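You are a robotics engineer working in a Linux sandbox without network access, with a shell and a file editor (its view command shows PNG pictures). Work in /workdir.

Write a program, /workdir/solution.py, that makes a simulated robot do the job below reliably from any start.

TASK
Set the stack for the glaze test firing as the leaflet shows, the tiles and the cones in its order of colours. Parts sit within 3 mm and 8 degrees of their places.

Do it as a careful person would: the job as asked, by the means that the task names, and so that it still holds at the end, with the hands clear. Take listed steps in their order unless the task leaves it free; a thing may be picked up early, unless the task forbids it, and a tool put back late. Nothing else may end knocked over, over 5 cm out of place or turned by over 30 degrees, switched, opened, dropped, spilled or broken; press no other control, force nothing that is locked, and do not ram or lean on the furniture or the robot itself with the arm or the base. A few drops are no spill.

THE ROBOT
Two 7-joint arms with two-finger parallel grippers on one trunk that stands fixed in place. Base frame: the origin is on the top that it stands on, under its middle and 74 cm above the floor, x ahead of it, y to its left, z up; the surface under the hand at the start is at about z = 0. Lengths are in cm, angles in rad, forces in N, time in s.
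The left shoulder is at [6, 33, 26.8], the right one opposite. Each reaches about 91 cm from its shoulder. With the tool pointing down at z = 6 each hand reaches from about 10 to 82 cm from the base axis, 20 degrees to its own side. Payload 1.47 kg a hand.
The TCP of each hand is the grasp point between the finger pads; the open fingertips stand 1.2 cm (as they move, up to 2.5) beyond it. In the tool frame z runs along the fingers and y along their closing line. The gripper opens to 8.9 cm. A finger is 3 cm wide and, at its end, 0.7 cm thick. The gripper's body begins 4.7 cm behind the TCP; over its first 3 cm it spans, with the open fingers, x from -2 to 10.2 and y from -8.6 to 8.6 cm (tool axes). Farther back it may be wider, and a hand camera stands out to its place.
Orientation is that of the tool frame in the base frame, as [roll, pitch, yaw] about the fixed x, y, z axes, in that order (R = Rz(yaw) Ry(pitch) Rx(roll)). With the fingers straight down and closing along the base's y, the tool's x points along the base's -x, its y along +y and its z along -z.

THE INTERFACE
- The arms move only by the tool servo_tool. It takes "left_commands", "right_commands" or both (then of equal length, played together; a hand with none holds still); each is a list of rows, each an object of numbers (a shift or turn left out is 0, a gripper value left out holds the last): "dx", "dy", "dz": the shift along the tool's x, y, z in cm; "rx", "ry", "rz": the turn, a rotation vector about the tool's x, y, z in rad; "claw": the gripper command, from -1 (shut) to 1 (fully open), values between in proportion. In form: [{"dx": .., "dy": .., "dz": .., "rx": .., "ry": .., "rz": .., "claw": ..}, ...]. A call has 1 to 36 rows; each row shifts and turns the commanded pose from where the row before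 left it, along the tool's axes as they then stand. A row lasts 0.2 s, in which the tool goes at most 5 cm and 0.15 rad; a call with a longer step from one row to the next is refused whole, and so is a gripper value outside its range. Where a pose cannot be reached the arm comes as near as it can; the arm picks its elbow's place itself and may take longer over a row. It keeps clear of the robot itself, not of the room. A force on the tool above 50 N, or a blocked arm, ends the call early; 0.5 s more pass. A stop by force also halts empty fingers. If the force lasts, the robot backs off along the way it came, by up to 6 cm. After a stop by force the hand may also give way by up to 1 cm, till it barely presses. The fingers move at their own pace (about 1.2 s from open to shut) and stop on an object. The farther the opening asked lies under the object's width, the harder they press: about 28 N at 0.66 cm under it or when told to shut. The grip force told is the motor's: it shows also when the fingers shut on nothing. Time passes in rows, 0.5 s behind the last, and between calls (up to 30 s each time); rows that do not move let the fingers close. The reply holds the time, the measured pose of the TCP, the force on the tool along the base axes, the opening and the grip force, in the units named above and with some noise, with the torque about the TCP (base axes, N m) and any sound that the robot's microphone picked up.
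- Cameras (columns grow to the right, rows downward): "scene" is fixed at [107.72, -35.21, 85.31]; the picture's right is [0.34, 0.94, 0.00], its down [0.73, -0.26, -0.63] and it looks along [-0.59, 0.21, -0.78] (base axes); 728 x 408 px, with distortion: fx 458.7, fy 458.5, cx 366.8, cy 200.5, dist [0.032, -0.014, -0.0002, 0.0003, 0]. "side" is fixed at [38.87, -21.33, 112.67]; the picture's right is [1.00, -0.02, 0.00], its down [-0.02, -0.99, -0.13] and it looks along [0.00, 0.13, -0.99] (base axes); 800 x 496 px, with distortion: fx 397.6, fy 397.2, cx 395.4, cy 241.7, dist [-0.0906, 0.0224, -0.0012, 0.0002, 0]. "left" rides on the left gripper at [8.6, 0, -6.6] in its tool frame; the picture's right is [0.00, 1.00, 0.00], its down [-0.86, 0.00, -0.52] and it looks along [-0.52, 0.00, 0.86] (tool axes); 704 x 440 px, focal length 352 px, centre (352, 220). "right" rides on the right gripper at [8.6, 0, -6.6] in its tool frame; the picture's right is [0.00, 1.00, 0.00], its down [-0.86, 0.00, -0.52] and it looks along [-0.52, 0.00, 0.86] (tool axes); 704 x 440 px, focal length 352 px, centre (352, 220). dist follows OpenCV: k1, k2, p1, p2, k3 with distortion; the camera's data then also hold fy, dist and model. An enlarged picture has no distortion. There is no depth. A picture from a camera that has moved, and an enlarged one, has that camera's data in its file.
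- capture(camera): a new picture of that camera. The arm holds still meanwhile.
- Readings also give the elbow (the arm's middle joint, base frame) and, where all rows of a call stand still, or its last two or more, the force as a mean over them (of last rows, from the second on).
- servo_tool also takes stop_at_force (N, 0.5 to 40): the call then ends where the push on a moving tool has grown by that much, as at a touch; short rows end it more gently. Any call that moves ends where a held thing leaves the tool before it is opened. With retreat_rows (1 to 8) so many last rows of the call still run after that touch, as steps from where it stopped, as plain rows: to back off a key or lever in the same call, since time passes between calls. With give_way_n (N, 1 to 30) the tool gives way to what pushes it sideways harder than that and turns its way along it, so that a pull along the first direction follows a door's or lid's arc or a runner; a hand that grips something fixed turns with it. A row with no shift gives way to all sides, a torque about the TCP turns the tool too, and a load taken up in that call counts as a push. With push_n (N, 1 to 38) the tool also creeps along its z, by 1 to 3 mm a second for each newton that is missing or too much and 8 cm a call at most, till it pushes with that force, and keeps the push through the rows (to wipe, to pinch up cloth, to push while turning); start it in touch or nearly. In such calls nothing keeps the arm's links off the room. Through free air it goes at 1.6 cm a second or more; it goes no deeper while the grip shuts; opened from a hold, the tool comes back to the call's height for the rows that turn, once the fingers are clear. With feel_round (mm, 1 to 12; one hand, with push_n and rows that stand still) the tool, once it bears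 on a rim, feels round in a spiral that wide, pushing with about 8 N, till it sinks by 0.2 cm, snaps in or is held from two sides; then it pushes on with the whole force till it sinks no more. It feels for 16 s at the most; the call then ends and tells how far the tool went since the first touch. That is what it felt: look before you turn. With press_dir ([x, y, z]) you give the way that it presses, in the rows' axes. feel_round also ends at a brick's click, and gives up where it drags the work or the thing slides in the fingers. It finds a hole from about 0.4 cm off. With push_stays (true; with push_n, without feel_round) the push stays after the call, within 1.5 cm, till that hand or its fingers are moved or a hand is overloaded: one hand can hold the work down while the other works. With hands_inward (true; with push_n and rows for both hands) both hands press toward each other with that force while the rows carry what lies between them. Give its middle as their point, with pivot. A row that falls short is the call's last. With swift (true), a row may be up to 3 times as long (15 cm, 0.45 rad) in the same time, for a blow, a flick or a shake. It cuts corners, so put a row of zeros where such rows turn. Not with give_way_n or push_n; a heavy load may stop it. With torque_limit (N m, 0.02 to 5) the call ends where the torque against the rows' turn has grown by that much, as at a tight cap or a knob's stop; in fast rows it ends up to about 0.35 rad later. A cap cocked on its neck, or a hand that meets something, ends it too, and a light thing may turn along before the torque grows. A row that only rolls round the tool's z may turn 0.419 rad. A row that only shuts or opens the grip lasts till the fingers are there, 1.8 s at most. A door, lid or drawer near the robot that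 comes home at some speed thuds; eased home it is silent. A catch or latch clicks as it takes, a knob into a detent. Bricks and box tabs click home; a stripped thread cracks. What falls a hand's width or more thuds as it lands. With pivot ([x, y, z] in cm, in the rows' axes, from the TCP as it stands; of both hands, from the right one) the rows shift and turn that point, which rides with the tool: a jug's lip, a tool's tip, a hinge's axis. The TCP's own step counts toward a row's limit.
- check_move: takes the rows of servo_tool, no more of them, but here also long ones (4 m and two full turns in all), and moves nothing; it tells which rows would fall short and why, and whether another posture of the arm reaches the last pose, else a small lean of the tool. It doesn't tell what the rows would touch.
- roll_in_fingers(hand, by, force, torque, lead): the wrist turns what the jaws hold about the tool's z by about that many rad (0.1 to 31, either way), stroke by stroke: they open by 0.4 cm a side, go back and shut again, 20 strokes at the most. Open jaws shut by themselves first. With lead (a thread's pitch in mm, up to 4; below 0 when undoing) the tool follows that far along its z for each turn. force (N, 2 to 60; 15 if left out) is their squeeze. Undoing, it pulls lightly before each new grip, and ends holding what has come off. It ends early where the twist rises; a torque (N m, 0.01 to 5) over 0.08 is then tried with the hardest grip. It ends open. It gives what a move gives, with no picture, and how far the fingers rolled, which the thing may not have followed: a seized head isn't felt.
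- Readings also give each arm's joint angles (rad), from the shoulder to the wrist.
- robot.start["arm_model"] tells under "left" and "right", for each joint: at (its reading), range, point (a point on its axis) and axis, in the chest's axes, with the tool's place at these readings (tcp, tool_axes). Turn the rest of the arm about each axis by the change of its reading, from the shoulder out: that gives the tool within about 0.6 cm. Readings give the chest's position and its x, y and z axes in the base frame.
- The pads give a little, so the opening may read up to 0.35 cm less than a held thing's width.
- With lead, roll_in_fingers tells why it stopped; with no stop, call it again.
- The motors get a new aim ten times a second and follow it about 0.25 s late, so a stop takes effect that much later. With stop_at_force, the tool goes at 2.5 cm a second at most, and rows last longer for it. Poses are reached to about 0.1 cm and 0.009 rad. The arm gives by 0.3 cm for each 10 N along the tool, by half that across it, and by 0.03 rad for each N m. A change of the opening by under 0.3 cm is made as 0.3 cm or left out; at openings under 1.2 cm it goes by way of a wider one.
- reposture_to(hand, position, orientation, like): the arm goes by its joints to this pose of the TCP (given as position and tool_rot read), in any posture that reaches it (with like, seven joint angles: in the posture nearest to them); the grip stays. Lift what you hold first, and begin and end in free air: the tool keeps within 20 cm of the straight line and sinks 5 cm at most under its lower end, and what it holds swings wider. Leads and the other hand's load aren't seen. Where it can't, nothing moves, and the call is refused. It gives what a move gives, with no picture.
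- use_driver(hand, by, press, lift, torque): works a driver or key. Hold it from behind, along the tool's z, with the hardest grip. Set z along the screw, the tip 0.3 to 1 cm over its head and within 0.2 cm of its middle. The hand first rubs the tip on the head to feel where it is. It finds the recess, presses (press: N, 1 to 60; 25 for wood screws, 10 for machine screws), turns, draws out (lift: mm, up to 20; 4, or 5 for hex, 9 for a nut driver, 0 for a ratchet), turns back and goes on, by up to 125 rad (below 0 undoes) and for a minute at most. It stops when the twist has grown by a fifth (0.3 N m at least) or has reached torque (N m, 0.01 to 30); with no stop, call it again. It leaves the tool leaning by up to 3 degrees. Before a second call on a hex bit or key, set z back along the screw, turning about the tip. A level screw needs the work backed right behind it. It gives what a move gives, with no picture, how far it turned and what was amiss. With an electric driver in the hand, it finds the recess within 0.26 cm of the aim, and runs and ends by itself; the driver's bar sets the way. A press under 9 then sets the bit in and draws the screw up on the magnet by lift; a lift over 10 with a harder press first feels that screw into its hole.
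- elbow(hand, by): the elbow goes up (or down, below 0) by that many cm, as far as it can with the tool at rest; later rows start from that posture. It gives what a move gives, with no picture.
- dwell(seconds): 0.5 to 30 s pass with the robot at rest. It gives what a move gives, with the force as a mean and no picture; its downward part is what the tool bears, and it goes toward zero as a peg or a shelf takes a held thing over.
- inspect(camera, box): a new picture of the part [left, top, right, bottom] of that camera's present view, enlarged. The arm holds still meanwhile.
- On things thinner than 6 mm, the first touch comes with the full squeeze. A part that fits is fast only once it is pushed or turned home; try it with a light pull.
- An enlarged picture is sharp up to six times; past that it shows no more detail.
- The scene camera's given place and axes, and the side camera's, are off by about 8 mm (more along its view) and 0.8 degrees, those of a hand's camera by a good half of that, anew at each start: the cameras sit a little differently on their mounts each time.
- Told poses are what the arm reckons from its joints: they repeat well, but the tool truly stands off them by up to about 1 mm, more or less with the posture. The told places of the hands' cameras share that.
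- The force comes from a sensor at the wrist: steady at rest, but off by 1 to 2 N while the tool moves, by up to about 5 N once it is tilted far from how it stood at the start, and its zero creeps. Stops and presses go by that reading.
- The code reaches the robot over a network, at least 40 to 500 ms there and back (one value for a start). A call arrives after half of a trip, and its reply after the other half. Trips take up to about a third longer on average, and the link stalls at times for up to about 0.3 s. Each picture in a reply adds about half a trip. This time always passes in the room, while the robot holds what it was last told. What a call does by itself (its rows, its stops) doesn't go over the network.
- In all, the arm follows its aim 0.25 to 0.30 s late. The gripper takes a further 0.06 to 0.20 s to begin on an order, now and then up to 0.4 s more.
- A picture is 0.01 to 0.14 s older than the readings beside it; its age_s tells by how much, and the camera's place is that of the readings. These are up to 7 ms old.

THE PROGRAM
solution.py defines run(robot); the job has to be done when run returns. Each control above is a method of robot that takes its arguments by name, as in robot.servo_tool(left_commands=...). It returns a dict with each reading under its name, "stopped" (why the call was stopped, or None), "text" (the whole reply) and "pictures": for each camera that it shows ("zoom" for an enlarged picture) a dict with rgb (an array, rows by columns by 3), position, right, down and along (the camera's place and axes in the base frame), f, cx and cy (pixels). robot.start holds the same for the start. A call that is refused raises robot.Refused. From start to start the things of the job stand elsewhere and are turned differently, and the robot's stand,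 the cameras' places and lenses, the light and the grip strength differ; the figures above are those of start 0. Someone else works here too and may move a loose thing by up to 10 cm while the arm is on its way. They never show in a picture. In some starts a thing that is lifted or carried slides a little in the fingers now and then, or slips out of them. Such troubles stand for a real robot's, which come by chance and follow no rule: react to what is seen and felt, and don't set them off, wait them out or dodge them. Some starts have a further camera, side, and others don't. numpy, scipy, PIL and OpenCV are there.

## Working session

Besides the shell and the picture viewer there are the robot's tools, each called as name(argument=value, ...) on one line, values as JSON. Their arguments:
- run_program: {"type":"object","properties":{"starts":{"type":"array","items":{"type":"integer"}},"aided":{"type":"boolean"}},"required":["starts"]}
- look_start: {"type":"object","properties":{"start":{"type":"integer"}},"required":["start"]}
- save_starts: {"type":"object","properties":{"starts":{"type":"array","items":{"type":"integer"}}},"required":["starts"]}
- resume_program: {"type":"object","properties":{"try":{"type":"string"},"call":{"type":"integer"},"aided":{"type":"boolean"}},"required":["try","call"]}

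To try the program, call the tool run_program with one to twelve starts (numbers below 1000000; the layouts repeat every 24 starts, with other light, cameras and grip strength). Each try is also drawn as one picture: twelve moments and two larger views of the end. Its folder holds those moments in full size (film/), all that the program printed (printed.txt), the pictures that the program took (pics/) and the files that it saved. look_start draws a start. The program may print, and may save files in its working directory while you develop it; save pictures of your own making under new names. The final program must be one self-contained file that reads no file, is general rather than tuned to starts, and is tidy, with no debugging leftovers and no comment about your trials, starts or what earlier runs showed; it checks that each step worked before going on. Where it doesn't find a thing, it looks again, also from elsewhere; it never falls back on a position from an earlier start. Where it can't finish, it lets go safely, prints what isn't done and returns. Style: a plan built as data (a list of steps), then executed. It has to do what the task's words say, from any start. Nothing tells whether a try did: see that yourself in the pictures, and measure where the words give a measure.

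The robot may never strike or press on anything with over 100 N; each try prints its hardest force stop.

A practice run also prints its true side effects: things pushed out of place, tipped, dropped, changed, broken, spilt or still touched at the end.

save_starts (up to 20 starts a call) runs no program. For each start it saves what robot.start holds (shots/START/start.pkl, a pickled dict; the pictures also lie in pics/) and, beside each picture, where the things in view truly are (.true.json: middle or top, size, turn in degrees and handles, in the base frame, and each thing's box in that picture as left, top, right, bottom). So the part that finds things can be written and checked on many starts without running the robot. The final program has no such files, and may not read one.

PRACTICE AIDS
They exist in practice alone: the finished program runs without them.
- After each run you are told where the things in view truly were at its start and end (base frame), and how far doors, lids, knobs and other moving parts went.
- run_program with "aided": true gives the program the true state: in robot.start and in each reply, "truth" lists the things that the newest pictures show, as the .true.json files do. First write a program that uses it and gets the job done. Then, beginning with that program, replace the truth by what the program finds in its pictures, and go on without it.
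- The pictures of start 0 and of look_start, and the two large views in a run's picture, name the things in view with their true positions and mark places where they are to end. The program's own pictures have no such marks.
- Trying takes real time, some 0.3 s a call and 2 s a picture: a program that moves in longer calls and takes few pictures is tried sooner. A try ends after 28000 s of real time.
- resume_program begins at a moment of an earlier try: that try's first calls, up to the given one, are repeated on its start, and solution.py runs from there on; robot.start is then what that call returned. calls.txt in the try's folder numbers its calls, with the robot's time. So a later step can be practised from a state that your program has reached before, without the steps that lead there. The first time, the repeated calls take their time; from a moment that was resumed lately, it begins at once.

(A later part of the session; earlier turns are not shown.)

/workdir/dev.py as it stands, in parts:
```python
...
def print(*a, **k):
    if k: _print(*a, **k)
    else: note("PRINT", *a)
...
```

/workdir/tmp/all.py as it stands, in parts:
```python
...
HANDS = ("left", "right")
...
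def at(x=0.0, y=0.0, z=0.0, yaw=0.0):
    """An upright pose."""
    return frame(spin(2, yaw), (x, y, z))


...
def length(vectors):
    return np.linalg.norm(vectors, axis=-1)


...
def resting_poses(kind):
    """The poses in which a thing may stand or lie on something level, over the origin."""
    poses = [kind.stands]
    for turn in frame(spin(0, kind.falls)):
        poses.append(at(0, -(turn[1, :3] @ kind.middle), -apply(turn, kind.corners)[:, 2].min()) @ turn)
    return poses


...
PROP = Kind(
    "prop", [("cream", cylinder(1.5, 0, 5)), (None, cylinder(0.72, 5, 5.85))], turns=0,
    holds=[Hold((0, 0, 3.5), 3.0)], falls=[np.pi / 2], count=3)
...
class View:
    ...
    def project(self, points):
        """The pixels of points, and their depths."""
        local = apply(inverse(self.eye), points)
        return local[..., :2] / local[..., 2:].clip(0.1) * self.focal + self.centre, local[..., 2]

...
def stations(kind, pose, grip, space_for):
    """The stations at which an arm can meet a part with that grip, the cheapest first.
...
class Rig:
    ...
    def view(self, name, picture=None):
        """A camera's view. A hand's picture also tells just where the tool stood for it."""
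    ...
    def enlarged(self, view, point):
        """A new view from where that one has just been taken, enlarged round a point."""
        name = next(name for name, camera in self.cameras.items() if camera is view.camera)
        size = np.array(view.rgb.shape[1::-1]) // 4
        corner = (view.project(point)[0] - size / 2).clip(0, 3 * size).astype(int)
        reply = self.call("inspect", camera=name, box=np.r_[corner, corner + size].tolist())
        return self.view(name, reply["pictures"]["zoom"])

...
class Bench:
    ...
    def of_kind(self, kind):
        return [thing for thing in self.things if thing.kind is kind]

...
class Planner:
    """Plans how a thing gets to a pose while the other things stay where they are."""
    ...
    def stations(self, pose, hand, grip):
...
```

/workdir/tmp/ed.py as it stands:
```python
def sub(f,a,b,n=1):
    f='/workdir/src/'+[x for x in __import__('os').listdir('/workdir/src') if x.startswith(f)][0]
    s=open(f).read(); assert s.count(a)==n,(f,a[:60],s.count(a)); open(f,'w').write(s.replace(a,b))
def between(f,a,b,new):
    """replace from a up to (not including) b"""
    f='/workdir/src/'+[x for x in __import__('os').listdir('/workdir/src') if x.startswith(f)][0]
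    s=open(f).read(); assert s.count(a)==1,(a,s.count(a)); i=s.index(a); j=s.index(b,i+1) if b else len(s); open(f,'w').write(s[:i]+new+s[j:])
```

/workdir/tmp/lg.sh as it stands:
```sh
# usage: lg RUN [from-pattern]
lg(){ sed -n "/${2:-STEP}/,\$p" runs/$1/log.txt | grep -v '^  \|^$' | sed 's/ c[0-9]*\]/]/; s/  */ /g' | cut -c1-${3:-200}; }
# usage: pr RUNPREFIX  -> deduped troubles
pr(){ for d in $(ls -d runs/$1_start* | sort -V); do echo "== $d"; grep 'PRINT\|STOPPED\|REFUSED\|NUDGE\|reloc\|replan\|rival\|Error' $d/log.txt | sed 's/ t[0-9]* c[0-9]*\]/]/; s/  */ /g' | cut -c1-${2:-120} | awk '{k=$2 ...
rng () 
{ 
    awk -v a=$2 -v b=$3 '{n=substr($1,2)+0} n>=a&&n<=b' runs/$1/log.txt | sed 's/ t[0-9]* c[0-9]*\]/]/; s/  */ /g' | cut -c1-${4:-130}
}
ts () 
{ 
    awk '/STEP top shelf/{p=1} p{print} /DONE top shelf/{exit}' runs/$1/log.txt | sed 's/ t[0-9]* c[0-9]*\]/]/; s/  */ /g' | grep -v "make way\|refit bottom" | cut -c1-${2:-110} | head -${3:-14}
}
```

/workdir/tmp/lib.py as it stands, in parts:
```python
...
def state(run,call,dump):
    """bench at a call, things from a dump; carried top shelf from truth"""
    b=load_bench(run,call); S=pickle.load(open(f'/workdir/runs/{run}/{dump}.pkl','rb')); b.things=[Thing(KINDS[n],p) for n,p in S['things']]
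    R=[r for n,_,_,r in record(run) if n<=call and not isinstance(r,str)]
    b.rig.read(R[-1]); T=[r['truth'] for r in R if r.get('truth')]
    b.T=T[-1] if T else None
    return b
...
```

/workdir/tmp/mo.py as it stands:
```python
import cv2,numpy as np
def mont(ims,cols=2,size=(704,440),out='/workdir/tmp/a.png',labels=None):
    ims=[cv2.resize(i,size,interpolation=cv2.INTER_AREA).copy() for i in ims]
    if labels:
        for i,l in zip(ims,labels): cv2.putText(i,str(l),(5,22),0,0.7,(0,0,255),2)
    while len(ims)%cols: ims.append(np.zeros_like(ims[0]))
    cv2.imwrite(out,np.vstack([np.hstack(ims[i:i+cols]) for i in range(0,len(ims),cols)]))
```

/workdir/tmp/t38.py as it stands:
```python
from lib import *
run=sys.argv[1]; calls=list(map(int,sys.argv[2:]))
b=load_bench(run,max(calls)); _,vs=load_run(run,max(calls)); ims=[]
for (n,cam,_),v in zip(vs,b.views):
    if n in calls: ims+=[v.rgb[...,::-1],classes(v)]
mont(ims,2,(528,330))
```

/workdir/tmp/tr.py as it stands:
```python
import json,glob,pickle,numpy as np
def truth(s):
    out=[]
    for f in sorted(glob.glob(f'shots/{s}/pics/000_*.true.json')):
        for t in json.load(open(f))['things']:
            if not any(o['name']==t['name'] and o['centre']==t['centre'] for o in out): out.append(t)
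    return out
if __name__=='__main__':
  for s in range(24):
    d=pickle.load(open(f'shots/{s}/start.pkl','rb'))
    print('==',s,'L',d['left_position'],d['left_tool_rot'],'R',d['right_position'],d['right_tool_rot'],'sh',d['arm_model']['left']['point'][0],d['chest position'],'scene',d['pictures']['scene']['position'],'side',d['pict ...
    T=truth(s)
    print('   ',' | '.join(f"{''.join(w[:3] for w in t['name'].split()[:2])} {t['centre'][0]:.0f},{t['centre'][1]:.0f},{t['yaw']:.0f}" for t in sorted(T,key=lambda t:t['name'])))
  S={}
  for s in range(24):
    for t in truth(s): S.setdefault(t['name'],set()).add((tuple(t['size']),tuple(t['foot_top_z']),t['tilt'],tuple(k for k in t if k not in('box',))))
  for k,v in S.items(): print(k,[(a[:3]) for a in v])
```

run_program(starts=[8,25,26,28,29,30,31,37,38,39], aided=true)

```text
start 8: the program ran to its end; ended at 1669 s after 865 calls; force stops 0; side effects: none; picture: runs/021_start8/film.png
truly, at the start (base frame, cm): marked bottom shelf middle [57.1, -3.7, 0.8], turned 74.0 degrees; spigot prop middle [40.6, -19.4, 3.0], turned 19.0 degrees; prop extension middle [36.0, 0.6, 1.4], turned -72.0 degrees; spigot prop middle [25.5, 2.1, 3.0], turned -98.0 degrees; prop extension middle [31.7, 9.1, 1.4], turned -30.0 degrees; spigot prop middle [35.1, 21.4, 3.0], turned -87.0 degrees; prop extension middle [28.9, -21.2, 1.4], turned -28.0 degrees; slotted tile setter middle [29.8, -7.5, 1.0], turned 25.0 degrees; blue trial tile middle [32.7, 15.2, 3.6], turned 2.0 degrees; green trial tile middle [38.5, 15.4, 3.6], turned 2.0 degrees; red trial tile middle [26.9, 15.1, 3.6], turned 2.0 degrees; thin top shelf middle [85.2, 5.2, 3.3], turned 4.0 degrees; cone plaque middle [73.9, -22.3,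 0.8], turned -104.0 degrees; yellow witness cone middle [76.2, 17.0, 3.0], turned -77.0 degrees; pink witness cone middle [93.7, -26.1, 3.0], turned 169.0 degrees; grey witness cone middle [85.7, -22.8, 3.0], turned 89.0 degrees
truly, at the end (base frame, cm): marked bottom shelf middle [57.1, -3.7, 0.8], turned 74.0 degrees; spigot prop middle [51.2, -2.0, 4.6], turned -41.0 degrees; prop extension middle [51.2, -2.0, 8.0], turned -85.0 degrees; spigot prop middle [60.7, -13.4, 4.6], turned -175.0 degrees; prop extension middle [65.3, 2.5, 8.0], turned -106.0 degrees; spigot prop middle [65.3, 2.5, 4.6], turned -26.0 degrees; prop extension middle [60.8, -13.4, 8.0], turned 111.0 degrees; slotted tile setter middle [57.2, -3.8, 2.6], turned 74.0 degrees; blue trial tile middle [55.9, -8.5, 5.2], turned -106.0 degrees; green trial tile middle [57.3, -3.8, 5.2], turned 74.0 degrees; red trial tile middle [58.6, 0.9, 5.2], turned 73.0 degrees; thin top shelf middle [57.1, -3.7, 9.9], turned -106.0 degrees; cone plaque middle [60.0, -6.6, 11.1], turned 73.0 degrees; yellow witness cone middle [59.5, -10.1, 13.9], turned -166.0 degrees; pink witness cone middle [60.5, -6.4, 13.9], turned -46.0 degrees; grey witness cone middle [61.3, -3.9, 13.9], turned -167.0 degrees
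sim 1668 real 3540 cpu 349 calls 859

start 25: the program ran to its end; ended at 111 s after 47 calls; force stops 0; side effects: none; picture: runs/021_start25/film.png
truly, at the start (base frame, cm): marked bottom shelf middle [33.0, 1.2, 0.8], turned -97.0 degrees; spigot prop middle [15.3, 20.2, 3.0], turned -176.0 degrees; spigot prop middle [54.9, 33.6, 3.0], turned -92.0 degrees; prop extension middle [18.8, 3.7, 1.4], turned 166.0 degrees; spigot prop middle [29.1, 17.9, 3.0], turned 103.0 degrees; prop extension middle [22.7, 19.4, 1.4], turned 139.0 degrees; slotted tile setter middle [35.6, 41.4, 1.0], turned 18.0 degrees; blue trial tile middle [44.4, 24.2, 3.6], turned -88.0 degrees; green trial tile middle [44.6, 18.4, 3.6], turned -88.0 degrees; red trial tile middle [44.2, 30.0, 3.6], turned -88.0 degrees; thin top shelf middle [39.2, -28.0, 3.3], turned -91.0 degrees; cone plaque middle [14.2, -17.1, 0.8], turned -138.0 degrees; yellow witness cone middle [37.6, -45.2, 3.0], turned 66.0 degrees; pink witness cone middle [22.6, -23.7, 3.0], turned -78.0 degrees; grey witness cone middle [17.3, -34.5, 3.0], turned 94.0 degrees; trial cup middle [25.2, 27.3, 2.7], turned 119.0 degrees
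truly, at the end (base frame, cm): marked bottom shelf middle [33.0, 1.2, 0.8], turned -97.0 degrees; spigot prop middle [15.3, 20.2, 3.0], turned -176.0 degrees; spigot prop middle [54.9, 33.6, 3.0], turned -92.0 degrees; prop extension middle [18.8, 3.7, 1.4], turned 166.0 degrees; spigot prop middle [29.1, 17.9, 3.0], turned 103.0 degrees; prop extension middle [22.7, 19.4, 1.4], turned 139.0 degrees; slotted tile setter middle [35.6, 41.4, 1.0], turned 18.0 degrees; blue trial tile middle [44.4, 24.2, 3.6], turned -88.0 degrees; green trial tile middle [44.6, 18.4, 3.6], turned -88.0 degrees; red trial tile middle [44.2, 30.0, 3.6], turned -88.0 degrees; thin top shelf middle [39.2, -28.0, 3.3], turned -91.0 degrees; cone plaque middle [14.2, -17.1, 0.8], turned -138.0 degrees; yellow witness cone middle [37.6, -45.2, 3.0], turned 66.0 degrees; pink witness cone middle [22.6, -23.7, 3.0], turned -78.0 degrees; grey witness cone middle [17.3, -34.5, 3.0], turned 94.0 degrees; trial cup middle [25.2, 27.3, 2.7], turned 119.0 degrees
<run_path>.Trouble: the robot refused: box must be a list of 4 entries
sim 110 real 275 cpu 38 calls 46

start 26: the program ran to its end; ended at 83 s after 40 calls; force stops 0; side effects: none; picture: runs/021_start26/film.png
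truly, at the start (base frame, cm): marked bottom shelf middle [26.9, 2.2, 0.8], turned -6.0 degrees; spigot prop middle [13.6, 22.5, 3.0], turned -160.0 degrees; prop extension middle [43.6, -4.2, 1.4], turned 50.0 degrees; spigot prop middle [53.4, 39.5, 3.0], turned -112.0 degrees; prop extension middle [13.7, 42.6, 1.4], turned -83.0 degrees; spigot prop middle [35.2, 36.0, 3.0], turned 149.0 degrees; prop extension middle [9.1, 12.8, 1.4], turned 74.0 degrees; slotted tile setter middle [35.1, 23.1, 1.0], turned -87.0 degrees; blue trial tile middle [43.5, 21.4, 3.6], turned -88.0 degrees; green trial tile middle [43.7, 15.6, 3.6], turned -88.0 degrees; red trial tile middle [43.3, 27.2, 3.6], turned -88.0 degrees; thin top shelf middle [37.0, -27.3, 3.3], turned -94.0 degrees; cone plaque middle [20.9, -15.0, 0.8], turned -47.0 degrees; yellow witness cone middle [6.6, -21.8, 3.0], turned -157.0 degrees; pink witness cone middle [29.9, -44.4, 3.0], turned -29.0 degrees; grey witness cone middle [17.0, -35.6, 3.0], turned 90.0 degrees
truly, at the end (base frame, cm): marked bottom shelf middle [26.9, 2.2, 0.8], turned -6.0 degrees; spigot prop middle [13.6, 22.5, 3.0], turned -160.0 degrees; prop extension middle [43.6, -4.2, 1.4], turned 50.0 degrees; spigot prop middle [53.4, 39.5, 3.0], turned -112.0 degrees; prop extension middle [13.7, 42.6, 1.4], turned -83.0 degrees; spigot prop middle [35.2, 36.0, 3.0], turned 149.0 degrees; prop extension middle [9.1, 12.8, 1.4], turned 74.0 degrees; slotted tile setter middle [35.1, 23.1, 1.0], turned -87.0 degrees; blue trial tile middle [43.5, 21.4, 3.6], turned -88.0 degrees; green trial tile middle [43.7, 15.6, 3.6], turned -88.0 degrees; red trial tile middle [43.3, 27.2, 3.6], turned -88.0 degrees; thin top shelf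 middle [37.0, -27.3, 3.3], turned -94.0 degrees; cone plaque middle [20.9, -15.0, 0.8], turned -47.0 degrees; yellow witness cone middle [6.6, -21.8, 3.0], turned -157.0 degrees; pink witness cone middle [29.9, -44.4, 3.0], turned -29.0 degrees; grey witness cone middle [17.0, -35.6, 3.0], turned 90.0 degrees
<run_path>.Trouble: the robot refused: box must be a list of 4 entries
sim 82 real 220 cpu 29 calls 39

start 28: the program ran to its end; ended at 85 s after 39 calls; force stops 0; side effects: none; picture: runs/021_start28/film.png
truly, at the start (base frame, cm): marked bottom shelf middle [29.7, -18.4, 0.8], turned -92.0 degrees; spigot prop middle [15.1, -13.9, 3.0], turned 110.0 degrees; prop extension middle [43.1, -29.4, 1.4], turned 49.0 degrees; spigot prop middle [9.6, -6.5, 3.0], turned -91.0 degrees; prop extension middle [43.7, 23.1, 1.4], turned -54.0 degrees; spigot prop middle [58.7, 9.3, 3.0], turned 84.0 degrees; prop extension middle [36.9, 21.1, 1.4], turned 165.0 degrees; slotted tile setter middle [31.2, 5.6, 1.0], turned -129.0 degrees; blue trial tile middle [44.7, 9.4, 3.6], turned -96.0 degrees; green trial tile middle [44.2, 3.7, 3.6], turned -96.0 degrees; red trial tile middle [45.3, 15.2, 3.6], turned -96.0 degrees; thin top shelf middle [37.4, -46.1, 3.3], turned -102.0 degrees; cone plaque middle [20.3, -38.4, 0.8], turned -53.0 degrees; yellow witness cone middle [35.9, -62.5, 3.0], turned -22.0 degrees; pink witness cone middle [10.3, -18.8, 3.0], turned 50.0 degrees; grey witness cone middle [10.7, -58.2, 3.0], turned 150.0 degrees
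truly, at the end (base frame, cm): marked bottom shelf middle [29.7, -18.4, 0.8], turned -92.0 degrees; spigot prop middle [15.1, -13.9, 3.0], turned 110.0 degrees; prop extension middle [43.1, -29.4, 1.4], turned 49.0 degrees; spigot prop middle [9.6, -6.5, 3.0], turned -91.0 degrees; prop extension middle [43.7, 23.1, 1.4], turned -54.0 degrees; spigot prop middle [58.7, 9.3, 3.0], turned 84.0 degrees; prop extension middle [36.9, 21.1, 1.4], turned 165.0 degrees; slotted tile setter middle [31.2, 5.6, 1.0], turned -129.0 degrees; blue trial tile middle [44.7, 9.4, 3.6], turned -96.0 degrees; green trial tile middle [44.2, 3.7, 3.6], turned -96.0 degrees; red trial tile middle [45.3, 15.2, 3.6], turned -96.0 degrees; thin top shelf middle [37.4, -46.1, 3.3], turned -102.0 degrees; cone plaque middle [20.3, -38.4, 0.8], turned -53.0 degrees; yellow witness cone middle [35.9, -62.5, 3.0], turned -22.0 degrees; pink witness cone middle [10.3, -18.8, 3.0], turned 50.0 degrees; grey witness cone middle [10.7, -58.2, 3.0], turned 150.0 degrees
<run_path>.Trouble: the robot refused: box must be a list of 4 entries
sim 84 real 230 cpu 29 calls 38

start 29: the program ran to its end; ended at 70 s after 36 calls; force stops 0; side effects: none; picture: runs/021_start29/film.png
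truly, at the start (base frame, cm): marked bottom shelf middle [31.1, 0.7, 0.8], turned -89.0 degrees; spigot prop middle [11.8, 23.0, 3.0], turned 37.0 degrees; prop extension middle [5.8, -7.7, 1.4], turned -150.0 degrees; spigot prop middle [36.1, 42.8, 3.0], turned -74.0 degrees; prop extension middle [25.6, 30.5, 1.4], turned -38.0 degrees; spigot prop middle [20.9, 40.8, 3.0], turned -154.0 degrees; prop extension middle [61.6, 26.1, 1.4], turned 149.0 degrees; slotted tile setter middle [30.5, 18.7, 1.0], turned 167.0 degrees; blue trial tile middle [43.4, 26.1, 3.6], turned -95.0 degrees; green trial tile middle [42.9, 20.3, 3.6], turned -95.0 degrees; red trial tile middle [44.0, 31.9, 3.6], turned -95.0 degrees; thin top shelf middle [39.1, -29.0, 3.3], turned -88.0 degrees; cone plaque middle [22.2, -20.4, 0.8], turned 101.0 degrees; yellow witness cone middle [15.4, -13.8, 3.0], turned 115.0 degrees; pink witness cone middle [43.6, -15.8, 3.0], turned 150.0 degrees; grey witness cone middle [20.9, -48.6, 3.0], turned 52.0 degrees
truly, at the end (base frame, cm): marked bottom shelf middle [31.1, 0.7, 0.8], turned -89.0 degrees; spigot prop middle [11.8, 23.0, 3.0], turned 37.0 degrees; prop extension middle [5.8, -7.7, 1.4], turned -150.0 degrees; spigot prop middle [36.1, 42.8, 3.0], turned -74.0 degrees; prop extension middle [25.6, 30.5, 1.4], turned -38.0 degrees; spigot prop middle [20.9, 40.8, 3.0], turned -154.0 degrees; prop extension middle [61.6, 26.1, 1.4], turned 149.0 degrees; slotted tile setter middle [30.5, 18.7, 1.0], turned 167.0 degrees; blue trial tile middle [43.4, 26.1, 3.6], turned -95.0 degrees; green trial tile middle [42.9, 20.3, 3.6], turned -95.0 degrees; red trial tile middle [44.0, 31.9, 3.6], turned -95.0 degrees; thin top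 shelf middle [39.1, -29.0, 3.3], turned -88.0 degrees; cone plaque middle [22.2, -20.4, 0.8], turned 101.0 degrees; yellow witness cone middle [15.4, -13.8, 3.0], turned 115.0 degrees; pink witness cone middle [43.6, -15.8, 3.0], turned 150.0 degrees; grey witness cone middle [20.9, -48.6, 3.0], turned 52.0 degrees
<run_path>.Trouble: the robot refused: box must be a list of 4 entries
sim 70 real 198 cpu 28 calls 35

start 30: the program ran to its end; ended at 104 s after 41 calls; force stops 0; side effects: none; picture: runs/021_start30/film.png
truly, at the start (base frame, cm): marked bottom shelf middle [32.1, -0.6, 0.8], turned -89.0 degrees; spigot prop middle [45.2, 7.0, 3.0], turned -172.0 degrees; prop extension middle [33.5, 37.2, 1.4], turned -53.0 degrees; spigot prop middle [55.8, 23.8, 3.0], turned -97.0 degrees; prop extension middle [6.5, 23.4, 1.4], turned 137.0 degrees; spigot prop middle [12.4, 4.3, 3.0], turned 55.0 degrees; prop extension middle [20.2, 32.4, 1.4], turned 177.0 degrees; slotted tile setter middle [27.9, 25.8, 1.0], turned -85.0 degrees; blue trial tile middle [43.9, 24.1, 3.6], turned -89.0 degrees; green trial tile middle [44.0, 18.3, 3.6], turned -89.0 degrees; red trial tile middle [43.8, 29.9, 3.6], turned -89.0 degrees; thin top shelf middle [36.1, -29.6, 3.3], turned -93.0 degrees; cone plaque middle [21.1, -20.6, 0.8], turned -118.0 degrees; yellow witness cone middle [12.1, -3.3, 3.0], turned 176.0 degrees; pink witness cone middle [18.3, 3.3, 3.0], turned 135.0 degrees; grey witness cone middle [33.3, -48.3, 3.0], turned 111.0 degrees
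truly, at the end (base frame, cm): marked bottom shelf middle [32.1, -0.6, 0.8], turned -89.0 degrees; spigot prop middle [45.2, 7.0, 3.0], turned -172.0 degrees; prop extension middle [33.5, 37.2, 1.4], turned -53.0 degrees; spigot prop middle [55.8, 23.8, 3.0], turned -97.0 degrees; prop extension middle [6.5, 23.4, 1.4], turned 137.0 degrees; spigot prop middle [12.4, 4.3, 3.0], turned 55.0 degrees; prop extension middle [20.2, 32.4, 1.4], turned 177.0 degrees; slotted tile setter middle [27.9, 25.8, 1.0], turned -85.0 degrees; blue trial tile middle [43.9, 24.1, 3.6], turned -89.0 degrees; green trial tile middle [44.0, 18.3, 3.6], turned -89.0 degrees; red trial tile middle [43.8, 29.9, 3.6], turned -89.0 degrees; thin top shelf middle [36.1, -29.6, 3.3], turned -93.0 degrees; cone plaque middle [21.1, -20.6, 0.8], turned -118.0 degrees; yellow witness cone middle [12.1, -3.3, 3.0], turned 176.0 degrees; pink witness cone middle [18.3, 3.3, 3.0], turned 135.0 degrees; grey witness cone middle [33.3, -48.3, 3.0], turned 111.0 degrees
<run_path>.Trouble: the robot refused: box must be a list of 4 entries
sim 103 real 257 cpu 34 calls 40

start 31: the program ran to its end; ended at 92 s after 39 calls; force stops 0; side effects: none; picture: runs/021_start31/film.png
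truly, at the start (base frame, cm): marked bottom shelf middle [24.3, 9.4, 0.8], turned 1.0 degrees; spigot prop middle [25.6, 24.6, 3.0], turned 12.0 degrees; prop extension middle [48.8, -3.2, 1.4], turned 90.0 degrees; spigot prop middle [48.8, 49.8, 3.0], turned 111.0 degrees; prop extension middle [24.7, 47.9, 1.4], turned -177.0 degrees; spigot prop middle [25.9, 34.7, 3.0], turned 89.0 degrees; prop extension middle [7.7, 22.4, 1.4], turned -35.0 degrees; slotted tile setter middle [36.5, 36.2, 1.0], turned 86.0 degrees; blue trial tile middle [44.4, 23.3, 3.6], turned -90.0 degrees; green trial tile middle [44.5, 17.5, 3.6], turned -90.0 degrees; red trial tile middle [44.4, 29.1, 3.6], turned -90.0 degrees; thin top shelf middle [38.7, -23.7, 3.3], turned -93.0 degrees; cone plaque middle [31.0, -42.5, 0.8], turned -87.0 degrees; yellow witness cone middle [31.8, -5.3, 3.0], turned 88.0 degrees; pink witness cone middle [27.4, -10.1, 3.0], turned 167.0 degrees; grey witness cone middle [7.4, -5.9, 3.0], turned -79.0 degrees
truly, at the end (base frame, cm): marked bottom shelf middle [24.3, 9.4, 0.8], turned 1.0 degrees; spigot prop middle [25.6, 24.6, 3.0], turned 12.0 degrees; prop extension middle [48.8, -3.2, 1.4], turned 90.0 degrees; spigot prop middle [48.8, 49.8, 3.0], turned 111.0 degrees; prop extension middle [24.7, 47.9, 1.4], turned -177.0 degrees; spigot prop middle [25.9, 34.7, 3.0], turned 89.0 degrees; prop extension middle [7.7, 22.4, 1.4], turned -35.0 degrees; slotted tile setter middle [36.5, 36.2, 1.0], turned 86.0 degrees; blue trial tile middle [44.4, 23.3, 3.6], turned -90.0 degrees; green trial tile middle [44.5, 17.5, 3.6], turned -90.0 degrees; red trial tile middle [44.4, 29.1, 3.6], turned -90.0 degrees; thin top shelf middle [38.7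, -23.7, 3.3], turned -93.0 degrees; cone plaque middle [31.0, -42.5, 0.8], turned -87.0 degrees; yellow witness cone middle [31.8, -5.3, 3.0], turned 88.0 degrees; pink witness cone middle [27.4, -10.1, 3.0], turned 167.0 degrees; grey witness cone middle [7.4, -5.9, 3.0], turned -79.0 degrees
<run_path>.Trouble: the robot refused: box must be a list of 4 entries
sim 91 real 236 cpu 33 calls 38

start 37: the program ran to its end; ended at 1231 s after 618 calls; force stops 0; side effects: none; picture: runs/021_start37/film.png
truly, at the start (base frame, cm): marked bottom shelf middle [45.9, 3.8, 0.8], turned 90.0 degrees; spigot prop middle [55.7, -18.6, 3.0], turned 21.0 degrees; prop extension middle [21.3, 6.0, 1.4], turned 44.0 degrees; spigot prop middle [29.9, -18.1, 3.0], turned -158.0 degrees; prop extension middle [3.8, -7.6, 1.4], turned -103.0 degrees; spigot prop middle [13.1, -10.6, 3.0], turned 24.0 degrees; prop extension middle [19.9, -4.0, 1.4], turned -162.0 degrees; slotted tile setter middle [30.0, 11.7, 1.0], turned 77.0 degrees; blue trial tile middle [15.1, 16.3, 3.6], turned 0.0 degrees; green trial tile middle [20.9, 16.3, 3.6], turned 0.0 degrees; red trial tile middle [9.3, 16.3, 3.6], turned 0.0 degrees; thin top shelf middle [68.0, 5.7, 3.3], turned -6.0 degrees; cone plaque middle [42.2, -14.0, 0.8], turned 9.0 degrees; yellow witness cone middle [66.4, -25.2, 3.0], turned 68.0 degrees; pink witness cone middle [63.3, -19.9, 3.0], turned 81.0 degrees; grey witness cone middle [84.0, 3.5, 3.0], turned 14.0 degrees
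truly, at the end (base frame, cm): marked bottom shelf middle [45.9, 3.8, 0.8], turned 90.0 degrees; spigot prop middle [52.2, -4.4, 4.6], turned 37.0 degrees; prop extension middle [39.8, 3.9, 8.0], turned 14.0 degrees; spigot prop middle [39.8, 3.9, 4.6], turned -131.0 degrees; prop extension middle [52.1, 12.2, 8.0], turned -164.0 degrees; spigot prop middle [52.1, 12.2, 4.6], turned 9.0 degrees; prop extension middle [52.2, -4.4, 8.0], turned 153.0 degrees; slotted tile setter middle [46.1, 3.8, 2.6], turned -89.0 degrees; blue trial tile middle [46.2, -1.1, 5.2], turned 90.0 degrees; green trial tile middle [16.4, 16.4, 3.7], turned -180.0 degrees; red trial tile middle [46.0, 8.8, 5.2], turned 91.0 degrees; thin top shelf middle [45.9, 3.9, 9.9], turned 91.0 degrees; cone plaque middle [49.5, 1.9, 11.1], turned 91.0 degrees; yellow witness cone middle [49.5, -1.3, 13.9], turned 90.0 degrees; pink witness cone middle [49.4, 1.9, 13.9], turned 91.0 degrees; grey witness cone middle [49.7, 5.3, 13.9], turned -29.0 degrees
sim 1231 real 2593 cpu 212 calls 615

start 38: the program ran to its end; ended at 100 s after 47 calls; force stops 0; side effects: none; picture: runs/021_start38/film.png
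truly, at the start (base frame, cm): marked bottom shelf middle [57.7, -7.7, 0.8], turned -77.0 degrees; spigot prop middle [41.4, -11.3, 3.0], turned 109.0 degrees; prop extension middle [51.5, 15.6, 1.4], turned -152.0 degrees; spigot prop middle [30.1, 6.2, 3.0], turned 90.0 degrees; prop extension middle [35.2, 22.1, 1.4], turned -67.0 degrees; spigot prop middle [21.3, -9.7, 3.0], turned -119.0 degrees; prop extension middle [26.9, -0.6, 1.4], turned 74.0 degrees; slotted tile setter middle [19.7, 22.7, 1.0], turned 106.0 degrees; blue trial tile middle [35.5, 14.5, 3.6], turned 0.0 degrees; green trial tile middle [41.3, 14.5, 3.6], turned 0.0 degrees; red trial tile middle [29.7, 14.5, 3.6], turned 0.0 degrees; thin top shelf middle [88.9, 7.9, 3.3], turned -5.0 degrees; cone plaque middle [61.3, 16.0, 0.8], turned 143.0 degrees; yellow witness cone middle [86.1, -19.4, 3.0], turned 56.0 degrees; pink witness cone middle [71.3, -21.2, 3.0], turned -90.0 degrees; grey witness cone middle [72.3, 5.4, 3.0], turned -118.0 degrees
truly, at the end (base frame, cm): marked bottom shelf middle [57.7, -7.7, 0.8], turned -77.0 degrees; spigot prop middle [41.4, -11.3, 3.0], turned 109.0 degrees; prop extension middle [51.5, 15.6, 1.4], turned -152.0 degrees; spigot prop middle [30.1, 6.2, 3.0], turned 90.0 degrees; prop extension middle [35.2, 22.1, 1.4], turned -67.0 degrees; spigot prop middle [21.3, -9.7, 3.0], turned -119.0 degrees; prop extension middle [26.9, -0.6, 1.4], turned 74.0 degrees; slotted tile setter middle [19.7, 22.7, 1.0], turned 106.0 degrees; blue trial tile middle [35.5, 14.5, 3.6], turned 0.0 degrees; green trial tile middle [41.3, 14.5, 3.6], turned 0.0 degrees; red trial tile middle [29.7, 14.5, 3.6], turned 0.0 degrees; thin top shelf middle [88.9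, 7.9, 3.3], turned -5.0 degrees; cone plaque middle [61.3, 16.0, 0.8], turned 143.0 degrees; yellow witness cone middle [86.1, -19.4, 3.0], turned 56.0 degrees; pink witness cone middle [71.3, -21.2, 3.0], turned -90.0 degrees; grey witness cone middle [72.3, 5.4, 3.0], turned -118.0 degrees
<run_path>.Trouble: the robot refused: box must be a list of 4 entries
sim 99 real 272 cpu 41 calls 46

start 39: the program ran to its end; ended at 91 s after 41 calls; force stops 0; side effects: none; picture: runs/021_start39/film.png
truly, at the start (base frame, cm): marked bottom shelf middle [33.8, 1.4, 0.8], turned 178.0 degrees; spigot prop middle [24.1, 16.0, 3.0], turned 129.0 degrees; prop extension middle [32.9, 48.7, 1.4], turned -155.0 degrees; spigot prop middle [30.7, 29.8, 3.0], turned 96.0 degrees; prop extension middle [15.5, 9.1, 1.4], turned -113.0 degrees; spigot prop middle [23.8, 30.9, 3.0], turned 85.0 degrees; prop extension middle [56.0, 19.7, 1.4], turned -158.0 degrees; slotted tile setter middle [37.6, 25.9, 1.0], turned -84.0 degrees; blue trial tile middle [45.7, 22.4, 3.6], turned -95.0 degrees; green trial tile middle [45.3, 16.6, 3.6], turned -95.0 degrees; red trial tile middle [46.2, 28.1, 3.6], turned -95.0 degrees; thin top shelf middle [35.3, -22.5, 3.3], turned -93.0 degrees; cone plaque middle [5.9, -14.3, 0.8], turned 128.0 degrees; yellow witness cone middle [16.1, -39.1, 3.0], turned 69.0 degrees; pink witness cone middle [18.1, -24.5, 3.0], turned -123.0 degrees; grey witness cone middle [24.4, -46.4, 3.0], turned -92.0 degrees
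truly, at the end (base frame, cm): marked bottom shelf middle [33.8, 1.4, 0.8], turned 178.0 degrees; spigot prop middle [24.1, 16.0, 3.0], turned 129.0 degrees; prop extension middle [32.9, 48.7, 1.4], turned -155.0 degrees; spigot prop middle [30.7, 29.8, 3.0], turned 96.0 degrees; prop extension middle [15.5, 9.1, 1.4], turned -113.0 degrees; spigot prop middle [23.8, 30.9, 3.0], turned 85.0 degrees; prop extension middle [56.0, 19.7, 1.4], turned -158.0 degrees; slotted tile setter middle [37.6, 25.9, 1.0], turned -84.0 degrees; blue trial tile middle [45.7, 22.4, 3.6], turned -95.0 degrees; green trial tile middle [45.3, 16.6, 3.6], turned -95.0 degrees; red trial tile middle [46.2, 28.1, 3.6], turned -95.0 degrees; thin top shelf middle [35.3, -22.5, 3.3], turned -93.0 degrees; cone plaque middle [5.9, -14.3, 0.8], turned 128.0 degrees; yellow witness cone middle [16.1, -39.1, 3.0], turned 69.0 degrees; pink witness cone middle [18.1, -24.5, 3.0], turned -123.0 degrees; grey witness cone middle [24.4, -46.4, 3.0], turned -92.0 degrees
<run_path>.Trouble: the robot refused: box must be a list of 4 entries
sim 91 real 250 cpu 39 calls 40
```

```bash
cd /workdir/tmp && cat > e1_.py <<'E'
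from ed import *
sub('60','(view.project(point)[0] - size / 2)','(view.project(point)[0].ravel() - size / 2)')
E
python e1_.py; cd ..; cat >> tmp/lg.sh <<'E'
dr(){ for d in $(ls -d runs/$1* | sort -V); do echo "== $d"; grep 'INJECT\|PRINT\|STOPPED\|reloc\|GIVEUP\|Error\|Stuck\|STEP.*\[.*\]' $d/log.txt | grep -v "injected\|slipped out" | sed 's/ t[0-9]* c[0-9]*\]/]/; s/  */ /g; s/PRINT //' | cut -c1-${2:-100} | awk '{k=$2 $3 $4 $5 $6 $7 $8 $9; if(k!=p) print; p=k}' | head -${3:-60}; done; }
E
. tmp/lg.sh; dr 021_start8; dr 021_start37
```

```text
== runs/021_start8
[87] INJECT travel blue tile [52.1 -2. 11.3]
[97] relocated blue tile [-0. 0.1 -9.7] 1.0 ERR[ 0. 0.04 -0.02] 0.0
[128] INJECT lift green tile [38.6 15.4 5.2]
[141] relocated green tile [-0.1 -0. -4.6] 1.0 ERR[ 0.06 0.04 -0.02] -0.9
[201] INJECT lift prop [ 40.6 -19.4 5.3]
[213] relocated prop [ 1.5 0.9 -3.8] 0.0 ERR[ 0.11 -0.08 0.01] 0.0
[213] STEP prop left 9 [19.124 -9.466 1.5 ]
[231] STEP prop left 5 [ 40. -28. 0.]
[298] INJECT travel prop [54.9 12.8 10.6]
[309] relocated prop [ 2.5 3.4 -9.1] 0.0 ERR[ 0.18 0.01 -0.04] 0.0
[309] STEP prop left 18 [ 44.887 -27.705 1.5 ]
[330] STEP prop right 5 [ 46. -25. 0.]
[382] INJECT travel extension [47. -0.4 14.5]
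[393] relocated extension [ -0.3 0.4 -14.5] 1.0 ERR[0.01 0.06 0. ] 0.0
[422] INJECT lift extension [ 29.5 -21.6 5.2]
[433] relocated extension [ 2.6 2.9 -3.8] 0.0 ERR[ 0.03 -0.05 -0.07] 0.0
[433] STEP extension left 18 [ 31.924 -11.948 1.5 ]
[451] STEP extension right 24 [31. -4. 0.]
[505] INJECT lift extension [31.8 9.1 6.7]
[516] relocated extension [-0.1 0. -6.7] 1.0 ERR[0.1 0.08 0. ] 0.0
[563] top shelf: no clear way for the right arm.
[624] INJECT lift plaque [ 74. -22.2 4.6]
[635] relocated plaque [ 0.2 -0.1 -4.6] 1.0 ERR[0.16 0.06 0. ] -0.0
[722] pink cone: the pink cone does not go down.
== runs/021_start37
[55] INJECT lift setter [29.9 11.8 6.7]
[66] relocated setter [-0. 0. -6.7] 1.0 ERR[0.02 0.12 0. ] -0.1
[114] INJECT lift green tile [21.6 16.4 5.8]
[155] GIVEUP green tile the green tile is not found again
[193] INJECT lift prop [ 29.9 -18. 3.9]
[204] relocated prop [-0. -0. -3.9] 1.0 ERR[ 0.01 0.05 -0.08] 0.0
[254] INJECT lift prop [ 13.1 -10.6 6.8]
[268] relocated prop [-0.6 1.2 -5.1] 0.0 ERR[ 0.01 -0.05 0.1 ] 0.0
[268] STEP prop right 21 [29.155 -2.921 1.5 ]
[288] STEP prop right 9 [ 47. -27. 0.]
[498] INJECT lift pink cone [ 63.6 -20.1 6. ]
[509] relocated pink cone [-1. -1.1 -5.5] 0.0 ERR[-0. 0.06 -0. ] -59.8
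[509] STEP pink cone right 5 [ 35. -24. 0.]
```

```bash
cd /workdir && . tmp/lg.sh; rng 021_start37 114 135 170 | grep -v cover | head -20; rng 021_start8 700 740 110 | grep "down\|hover\|in hand\|memor\|grip\|STEP\|DONE\|PRINT\|put" | head -40; grep -c . runs/021_start37/calls.txt; sed -n 118,126p runs/021_start37/calls.txt; python tmp/t38.py 021_start37 121 123 >/dev/null
```

```text
[114] INJECT lift green tile [21.6 16.4 5.8]
[117] PRINT green tile: the held thing left the tool (injected).
[118] PRINT The green tile has slipped out of the fingers.
[130] green tile [(15.0, 16.0, 0.68)]
[130] green tile [(17.0, 17.0, 0.59)]
[130] sought [(14.6, 16.5, 2.6, 1.0, 0.32), (15.0, 16.2, 3.6, 1.0, 0.39), (15.1, 17.5, 3.8, -0.4, 0.23), (14.9, 17.5, 3.5, -0.4, 0.33)]
[134] green tile [(15.0, 16.0, 0.59)]
[134] green tile []
[134] sought [(15.2, 16.2, 2.4, 1.0, 0.42), (15.2, 16.4, 3.6, 1.0, 0.36)]
[702] down (-0.2, 0) 0.95 True [-0.1, -0.1, 0.2]
[705] down (0.1, 0.2) 0.93 True [0.2, 0.0, 0.7]
[708] down (-0.1, -0.2) 0.97 True [0.5, 0.2, 0.6]
[711] down (0.4, 0) 0.94 True [0.0, 0.3, 1.0]
[714] down (-0.4, 0) 0.94 True [0.2, -0.2, 0.9]
[717] down (-0.1, 0.2) 0.92 True [0.5, 0.3, 0.6]
[720] down (0.1, -0.2) 0.97 True [0.4, 0.1, 0.5]
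[722] PRINT pink cone: the pink cone does not go down.
[723] put right 145 1 
[725] in hand [0.82, 0.82, 0.83, 0.81] [-0.06 -0.02 0.04] [-0.002 0.004 -0.005] ERR[ 0.05 -0.19 -0.2 ] -17.8
[725] memorise 0.56 51 [-0. 0.02 -0. ] [-0. 0. -0.004] ERR[ 0.03 -0.2 -0.2 ] -17.7
[725] hover 0 [ 4.35 -4.35]
[727] in hand [0.83, 0.83, 0.82, 0.81] [ 0. -0. 0.] [-0. 0. 0.] ERR[ 0.02 -0.24 -0.25] -17.9
[727] hover 1 [-0.03 0.05]
[728] down (0, 0) 0.87 True [0.3, 0.3, 0.5]
[731] down (0.2, 0) 0.87 True [0.1, 0.4, 0.5]
[734] down (-0.2, 0) 0.87 True [0.2, 0.5, 0.5]
[737] down (0.1, 0.2) 0.88 True [0.3, -0.1, 0.6]
[740] down (-0.1, -0.2) 0.89 True [0.0, 0.2, 0.3]
615
118 249.7 s servo_tool
119 251.2 s reposture_to
120 251.3 s capture
121 254.2 s reposture_to
122 254.4 s capture
123 256.5 s reposture_to
124 258.4 s reposture_to
125 258.6 s capture
126 261.6 s reposture_toTraceback (most recent call last):
  File "/workdir/tmp/t38.py", line 6, in <module>
    mont(ims,2,(528,330))
    ~~~~^^^^^^^^^^^^^^^^^
  File "/workdir/tmp/mo.py", line 7, in mont
    cv2.imwrite(out,np.vstack([np.hstack(ims[i:i+cols]) for i in range(0,len(ims),cols)]))
                    ~~~~~~~~~^^^^^^^^^^^^^^^^^^^^^^^^^^^^^^^^^^^^^^^^^^^^^^^^^^^^^^^^^^^^
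    return _nx.concatenate(arrs, 0, dtype=dtype, casting=casting)
           ~~~~~~~~~~~~~~~^^^^^^^^^^^^^^^^^^^^^^^^^^^^^^^^^^^^^^^
ValueError: need at least one array to concatenate
```

View /workdir/tmp/a.png

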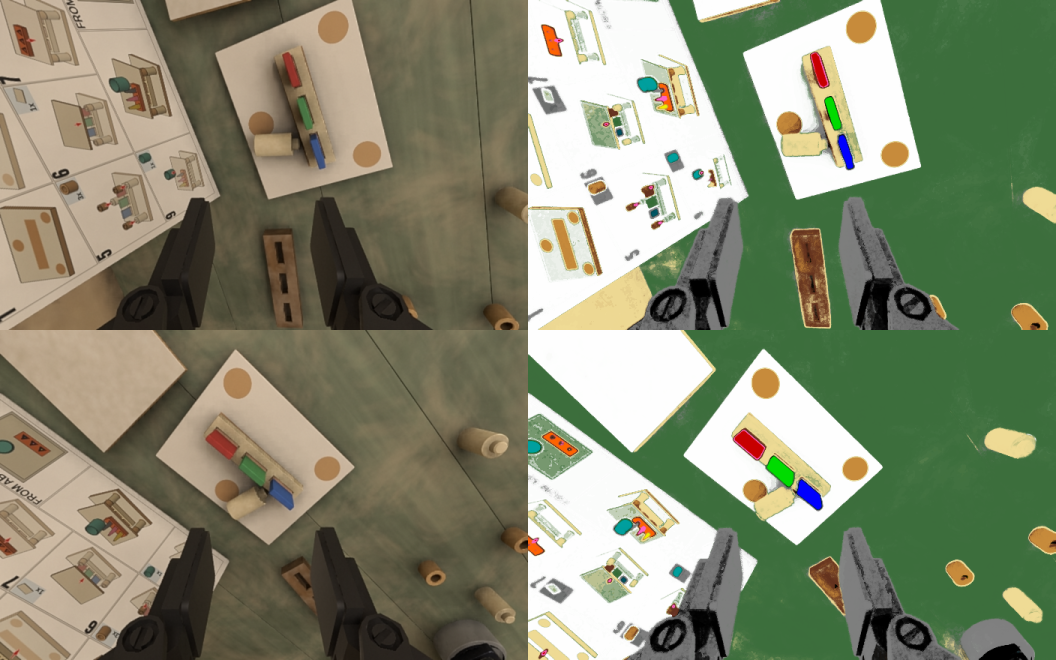

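```bash
cd /workdir && python tmp/t38.py 021_start37 120 122 >/dev/null; . tmp/lg.sh; awk '/STEP pink cone/{p=1} p{print}' runs/021_start8/log.txt | grep -v "refit\|down" | sed 's/ t[0-9]* c[0-9]*\]/]/; s/  */ /g' | cut -c1-130 | head -16;  rng 021_start8 740 800 110 | grep "down\|DONE\|PRINT\|put\|STEP" | head -20
```

```text
[676] STEP pink cone right 107 direct
[680] track pink cone 0.74 0.93 64 [0.22 0. ] ERR[ 0.22 -0.04 0. ] -0.4
[682] track pink cone 0.67 0.92 64 [-0.06 0.06] ERR[0.16 0.02 0. ] -0.9
[685] gripped 1.6 27.9 [ 0.03 -0. -0.08] [0.3, -0.1, -0.1]
[686] memorise 0.48 48 [-0.04 0.07 -0.06] [ 0.003 -0. 0.002] ERR[ 0.26 -0.06 0.04] -19.9
[687] put right 105 3 
[687] make way left [1.] [20.]
[690] REFUSED reposture_to it found no way there; nothing moved
[693] in hand [0.86, 0.85, 0.83, 0.83] [0. 0. 0.] [ 0. 0. -0.] ERR[ 0.06 -0.23 -0.14] -19.0
[693] memorise 0.49 48 [-0.01 0. -0.01] [ 0.002 0. -0.002] ERR[ 0.05 -0.23 -0.14] -18.8
[693] hover 0 [ 4.29 -4.48]
[695] in hand [0.81, 0.78, 0.78, 0.77] [-0. 0. -0.] [ 0. 0. -0.] ERR[ 0.02 -0.15 -0.1 ] -18.8
[695] hover 1 [-0.06 0.04]
[723] put right 145 1 
[725] in hand [0.82, 0.82, 0.83, 0.81] [-0.06 -0.02 0.04] [-0.002 0.004 -0.005] ERR[ 0.05 -0.19 -0.2 ] -17.8
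[725] memorise 0.56 51 [-0. 0.02 -0. ] [-0. 0. -0.004] ERR[ 0.03 -0.2 -0.2 ] -17.7
[740] down (-0.1, -0.2) 0.89 True [0.0, 0.2, 0.3]
[743] down (0.4, 0) 0.88 True [0.2, 0.5, 0.6]
[746] down (-0.4, 0) 0.88 True [0.4, 0.1, 0.4]
[749] down (-0.1, 0.2) 0.89 True [0.4, 0.1, 0.5]
[752] down (0.1, -0.2) 0.91 True [0.2, 0.2, 0.5]
[754] PRINT pink cone: the pink cone does not go down.
[755] put right 112 1 table
[762] down (0, 0) -0.37 False [0.1, 0.4, 0.6]
[765] STEP pink cone right 5 direct
[774] put right 13 1 
[779] down (0, 0) 0.12 True [-0.4, -0.1, 0.2]
[784] DONE pink cone [0.08]
[784] STEP grey cone right 10 direct
[794] put right 17 2 
```

View /workdir/tmp/a.png

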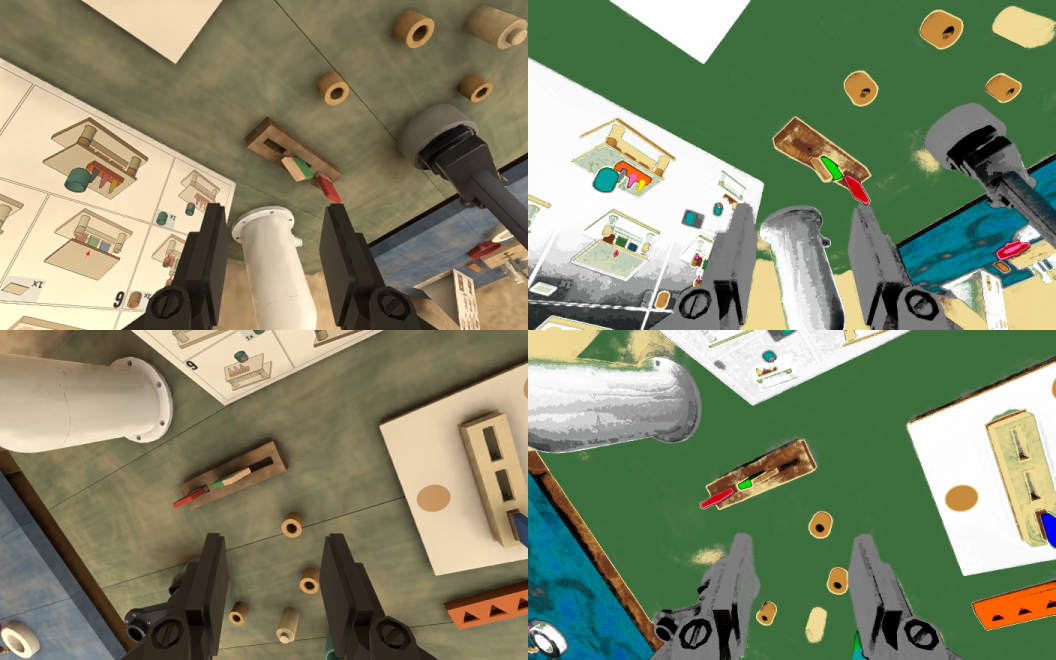

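```bash
cd /workdir/tmp && . lg.sh; cd ..; rng 021_start37 260 270 200 | grep sought; rng 021_start37 509 530 110 | grep -v refit | head -12; cd tmp; cat > t49.py <<'E'
from lib import *
note=lambda *a:0
b=state('021_start37',268,'after_prop 1')
t=[t for t in b.T if 'spigot' in t['name'] and t['centre'][2]<2][0]; print(t)
th=min(b.of_kind(PROP),key=lambda p:length(p.middle-t['centre']))
for yaw in (0,1,2,3,4,5):
  th.pose=at(*t['centre'][:2],0,yaw)@resting_poses(PROP)[1]
  p=Planner(b,th); print(yaw,[sum(len(p.stations(th.pose,h,g)) for h in HANDS) for g in p.grips[:10]])
E
python t49.py
```

```text
[268] sought [(11.3, -6.6, 1.6, 0.0, 0.75), (11.3, -6.7, 1.6, 0.0, 0.86)]
[509] cover 3 0.012
[509] pink cone [(63.0, -21.0, 1.61), (62.0, -22.0, 0.67)]
[509] sought [(61.3, -23.8, 0.5, 0.0, 0.76), (61.3, -23.8, 0.5, 0.0, 0.87), (62.0, -21.9, 3.0, 1.0, 0.21), (62
[509] relocated pink cone [-1. -1.1 -5.5] 0.0 ERR[-0. 0.06 -0. ] -59.8
[509] STEP pink cone right 5 [ 35. -24. 0.]
[512] track pink cone 0.82 0.93 95 [0.05 0.02] ERR[0.03 0.09 0.03] -0.1
[514] track pink cone 0.83 0.92 95 [-0.02 -0.05] ERR[0.01 0.04 0.11] -0.1
[516] gripped 1.2 27.7 [-0.01 0.03 0.02] [-0.1, -0.1, 0.6]
[517] memorise 0.68 61 [0.01 0.03 0.01] [ 0.001 -0. 0.004] ERR[0. 0.12 0.15] 1.0
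[518] put right 4 1 table
[518] REFUSED reposture_to it found no way there; nothing moved
[519] REFUSED reposture_to it found no way there; nothing moved
{'name': 'spigot prop', 'centre': [11.3, -6.6, 1.5], 'size': [3.0, 3.0, 5.9], 'yaw': 24.0, 'tilt': 90, 'foot_top_z': [0.0, 3.0]}
0 [0, 0, 0, 0, 9, 7, 19, 17, 21, 31]
1 [0, 0, 0, 44, 0, 47, 43, 43, 36, 0]
2 [0, 36, 42, 46, 46, 44, 48, 53, 0, 0]
3 [0, 0, 0, 0, 0, 0, 0, 0, 0, 0]
4 [0, 0, 0, 0, 0, 0, 0, 0, 0, 39]
5 [0, 0, 0, 0, 0, 0, 0, 0, 0, 0]
```

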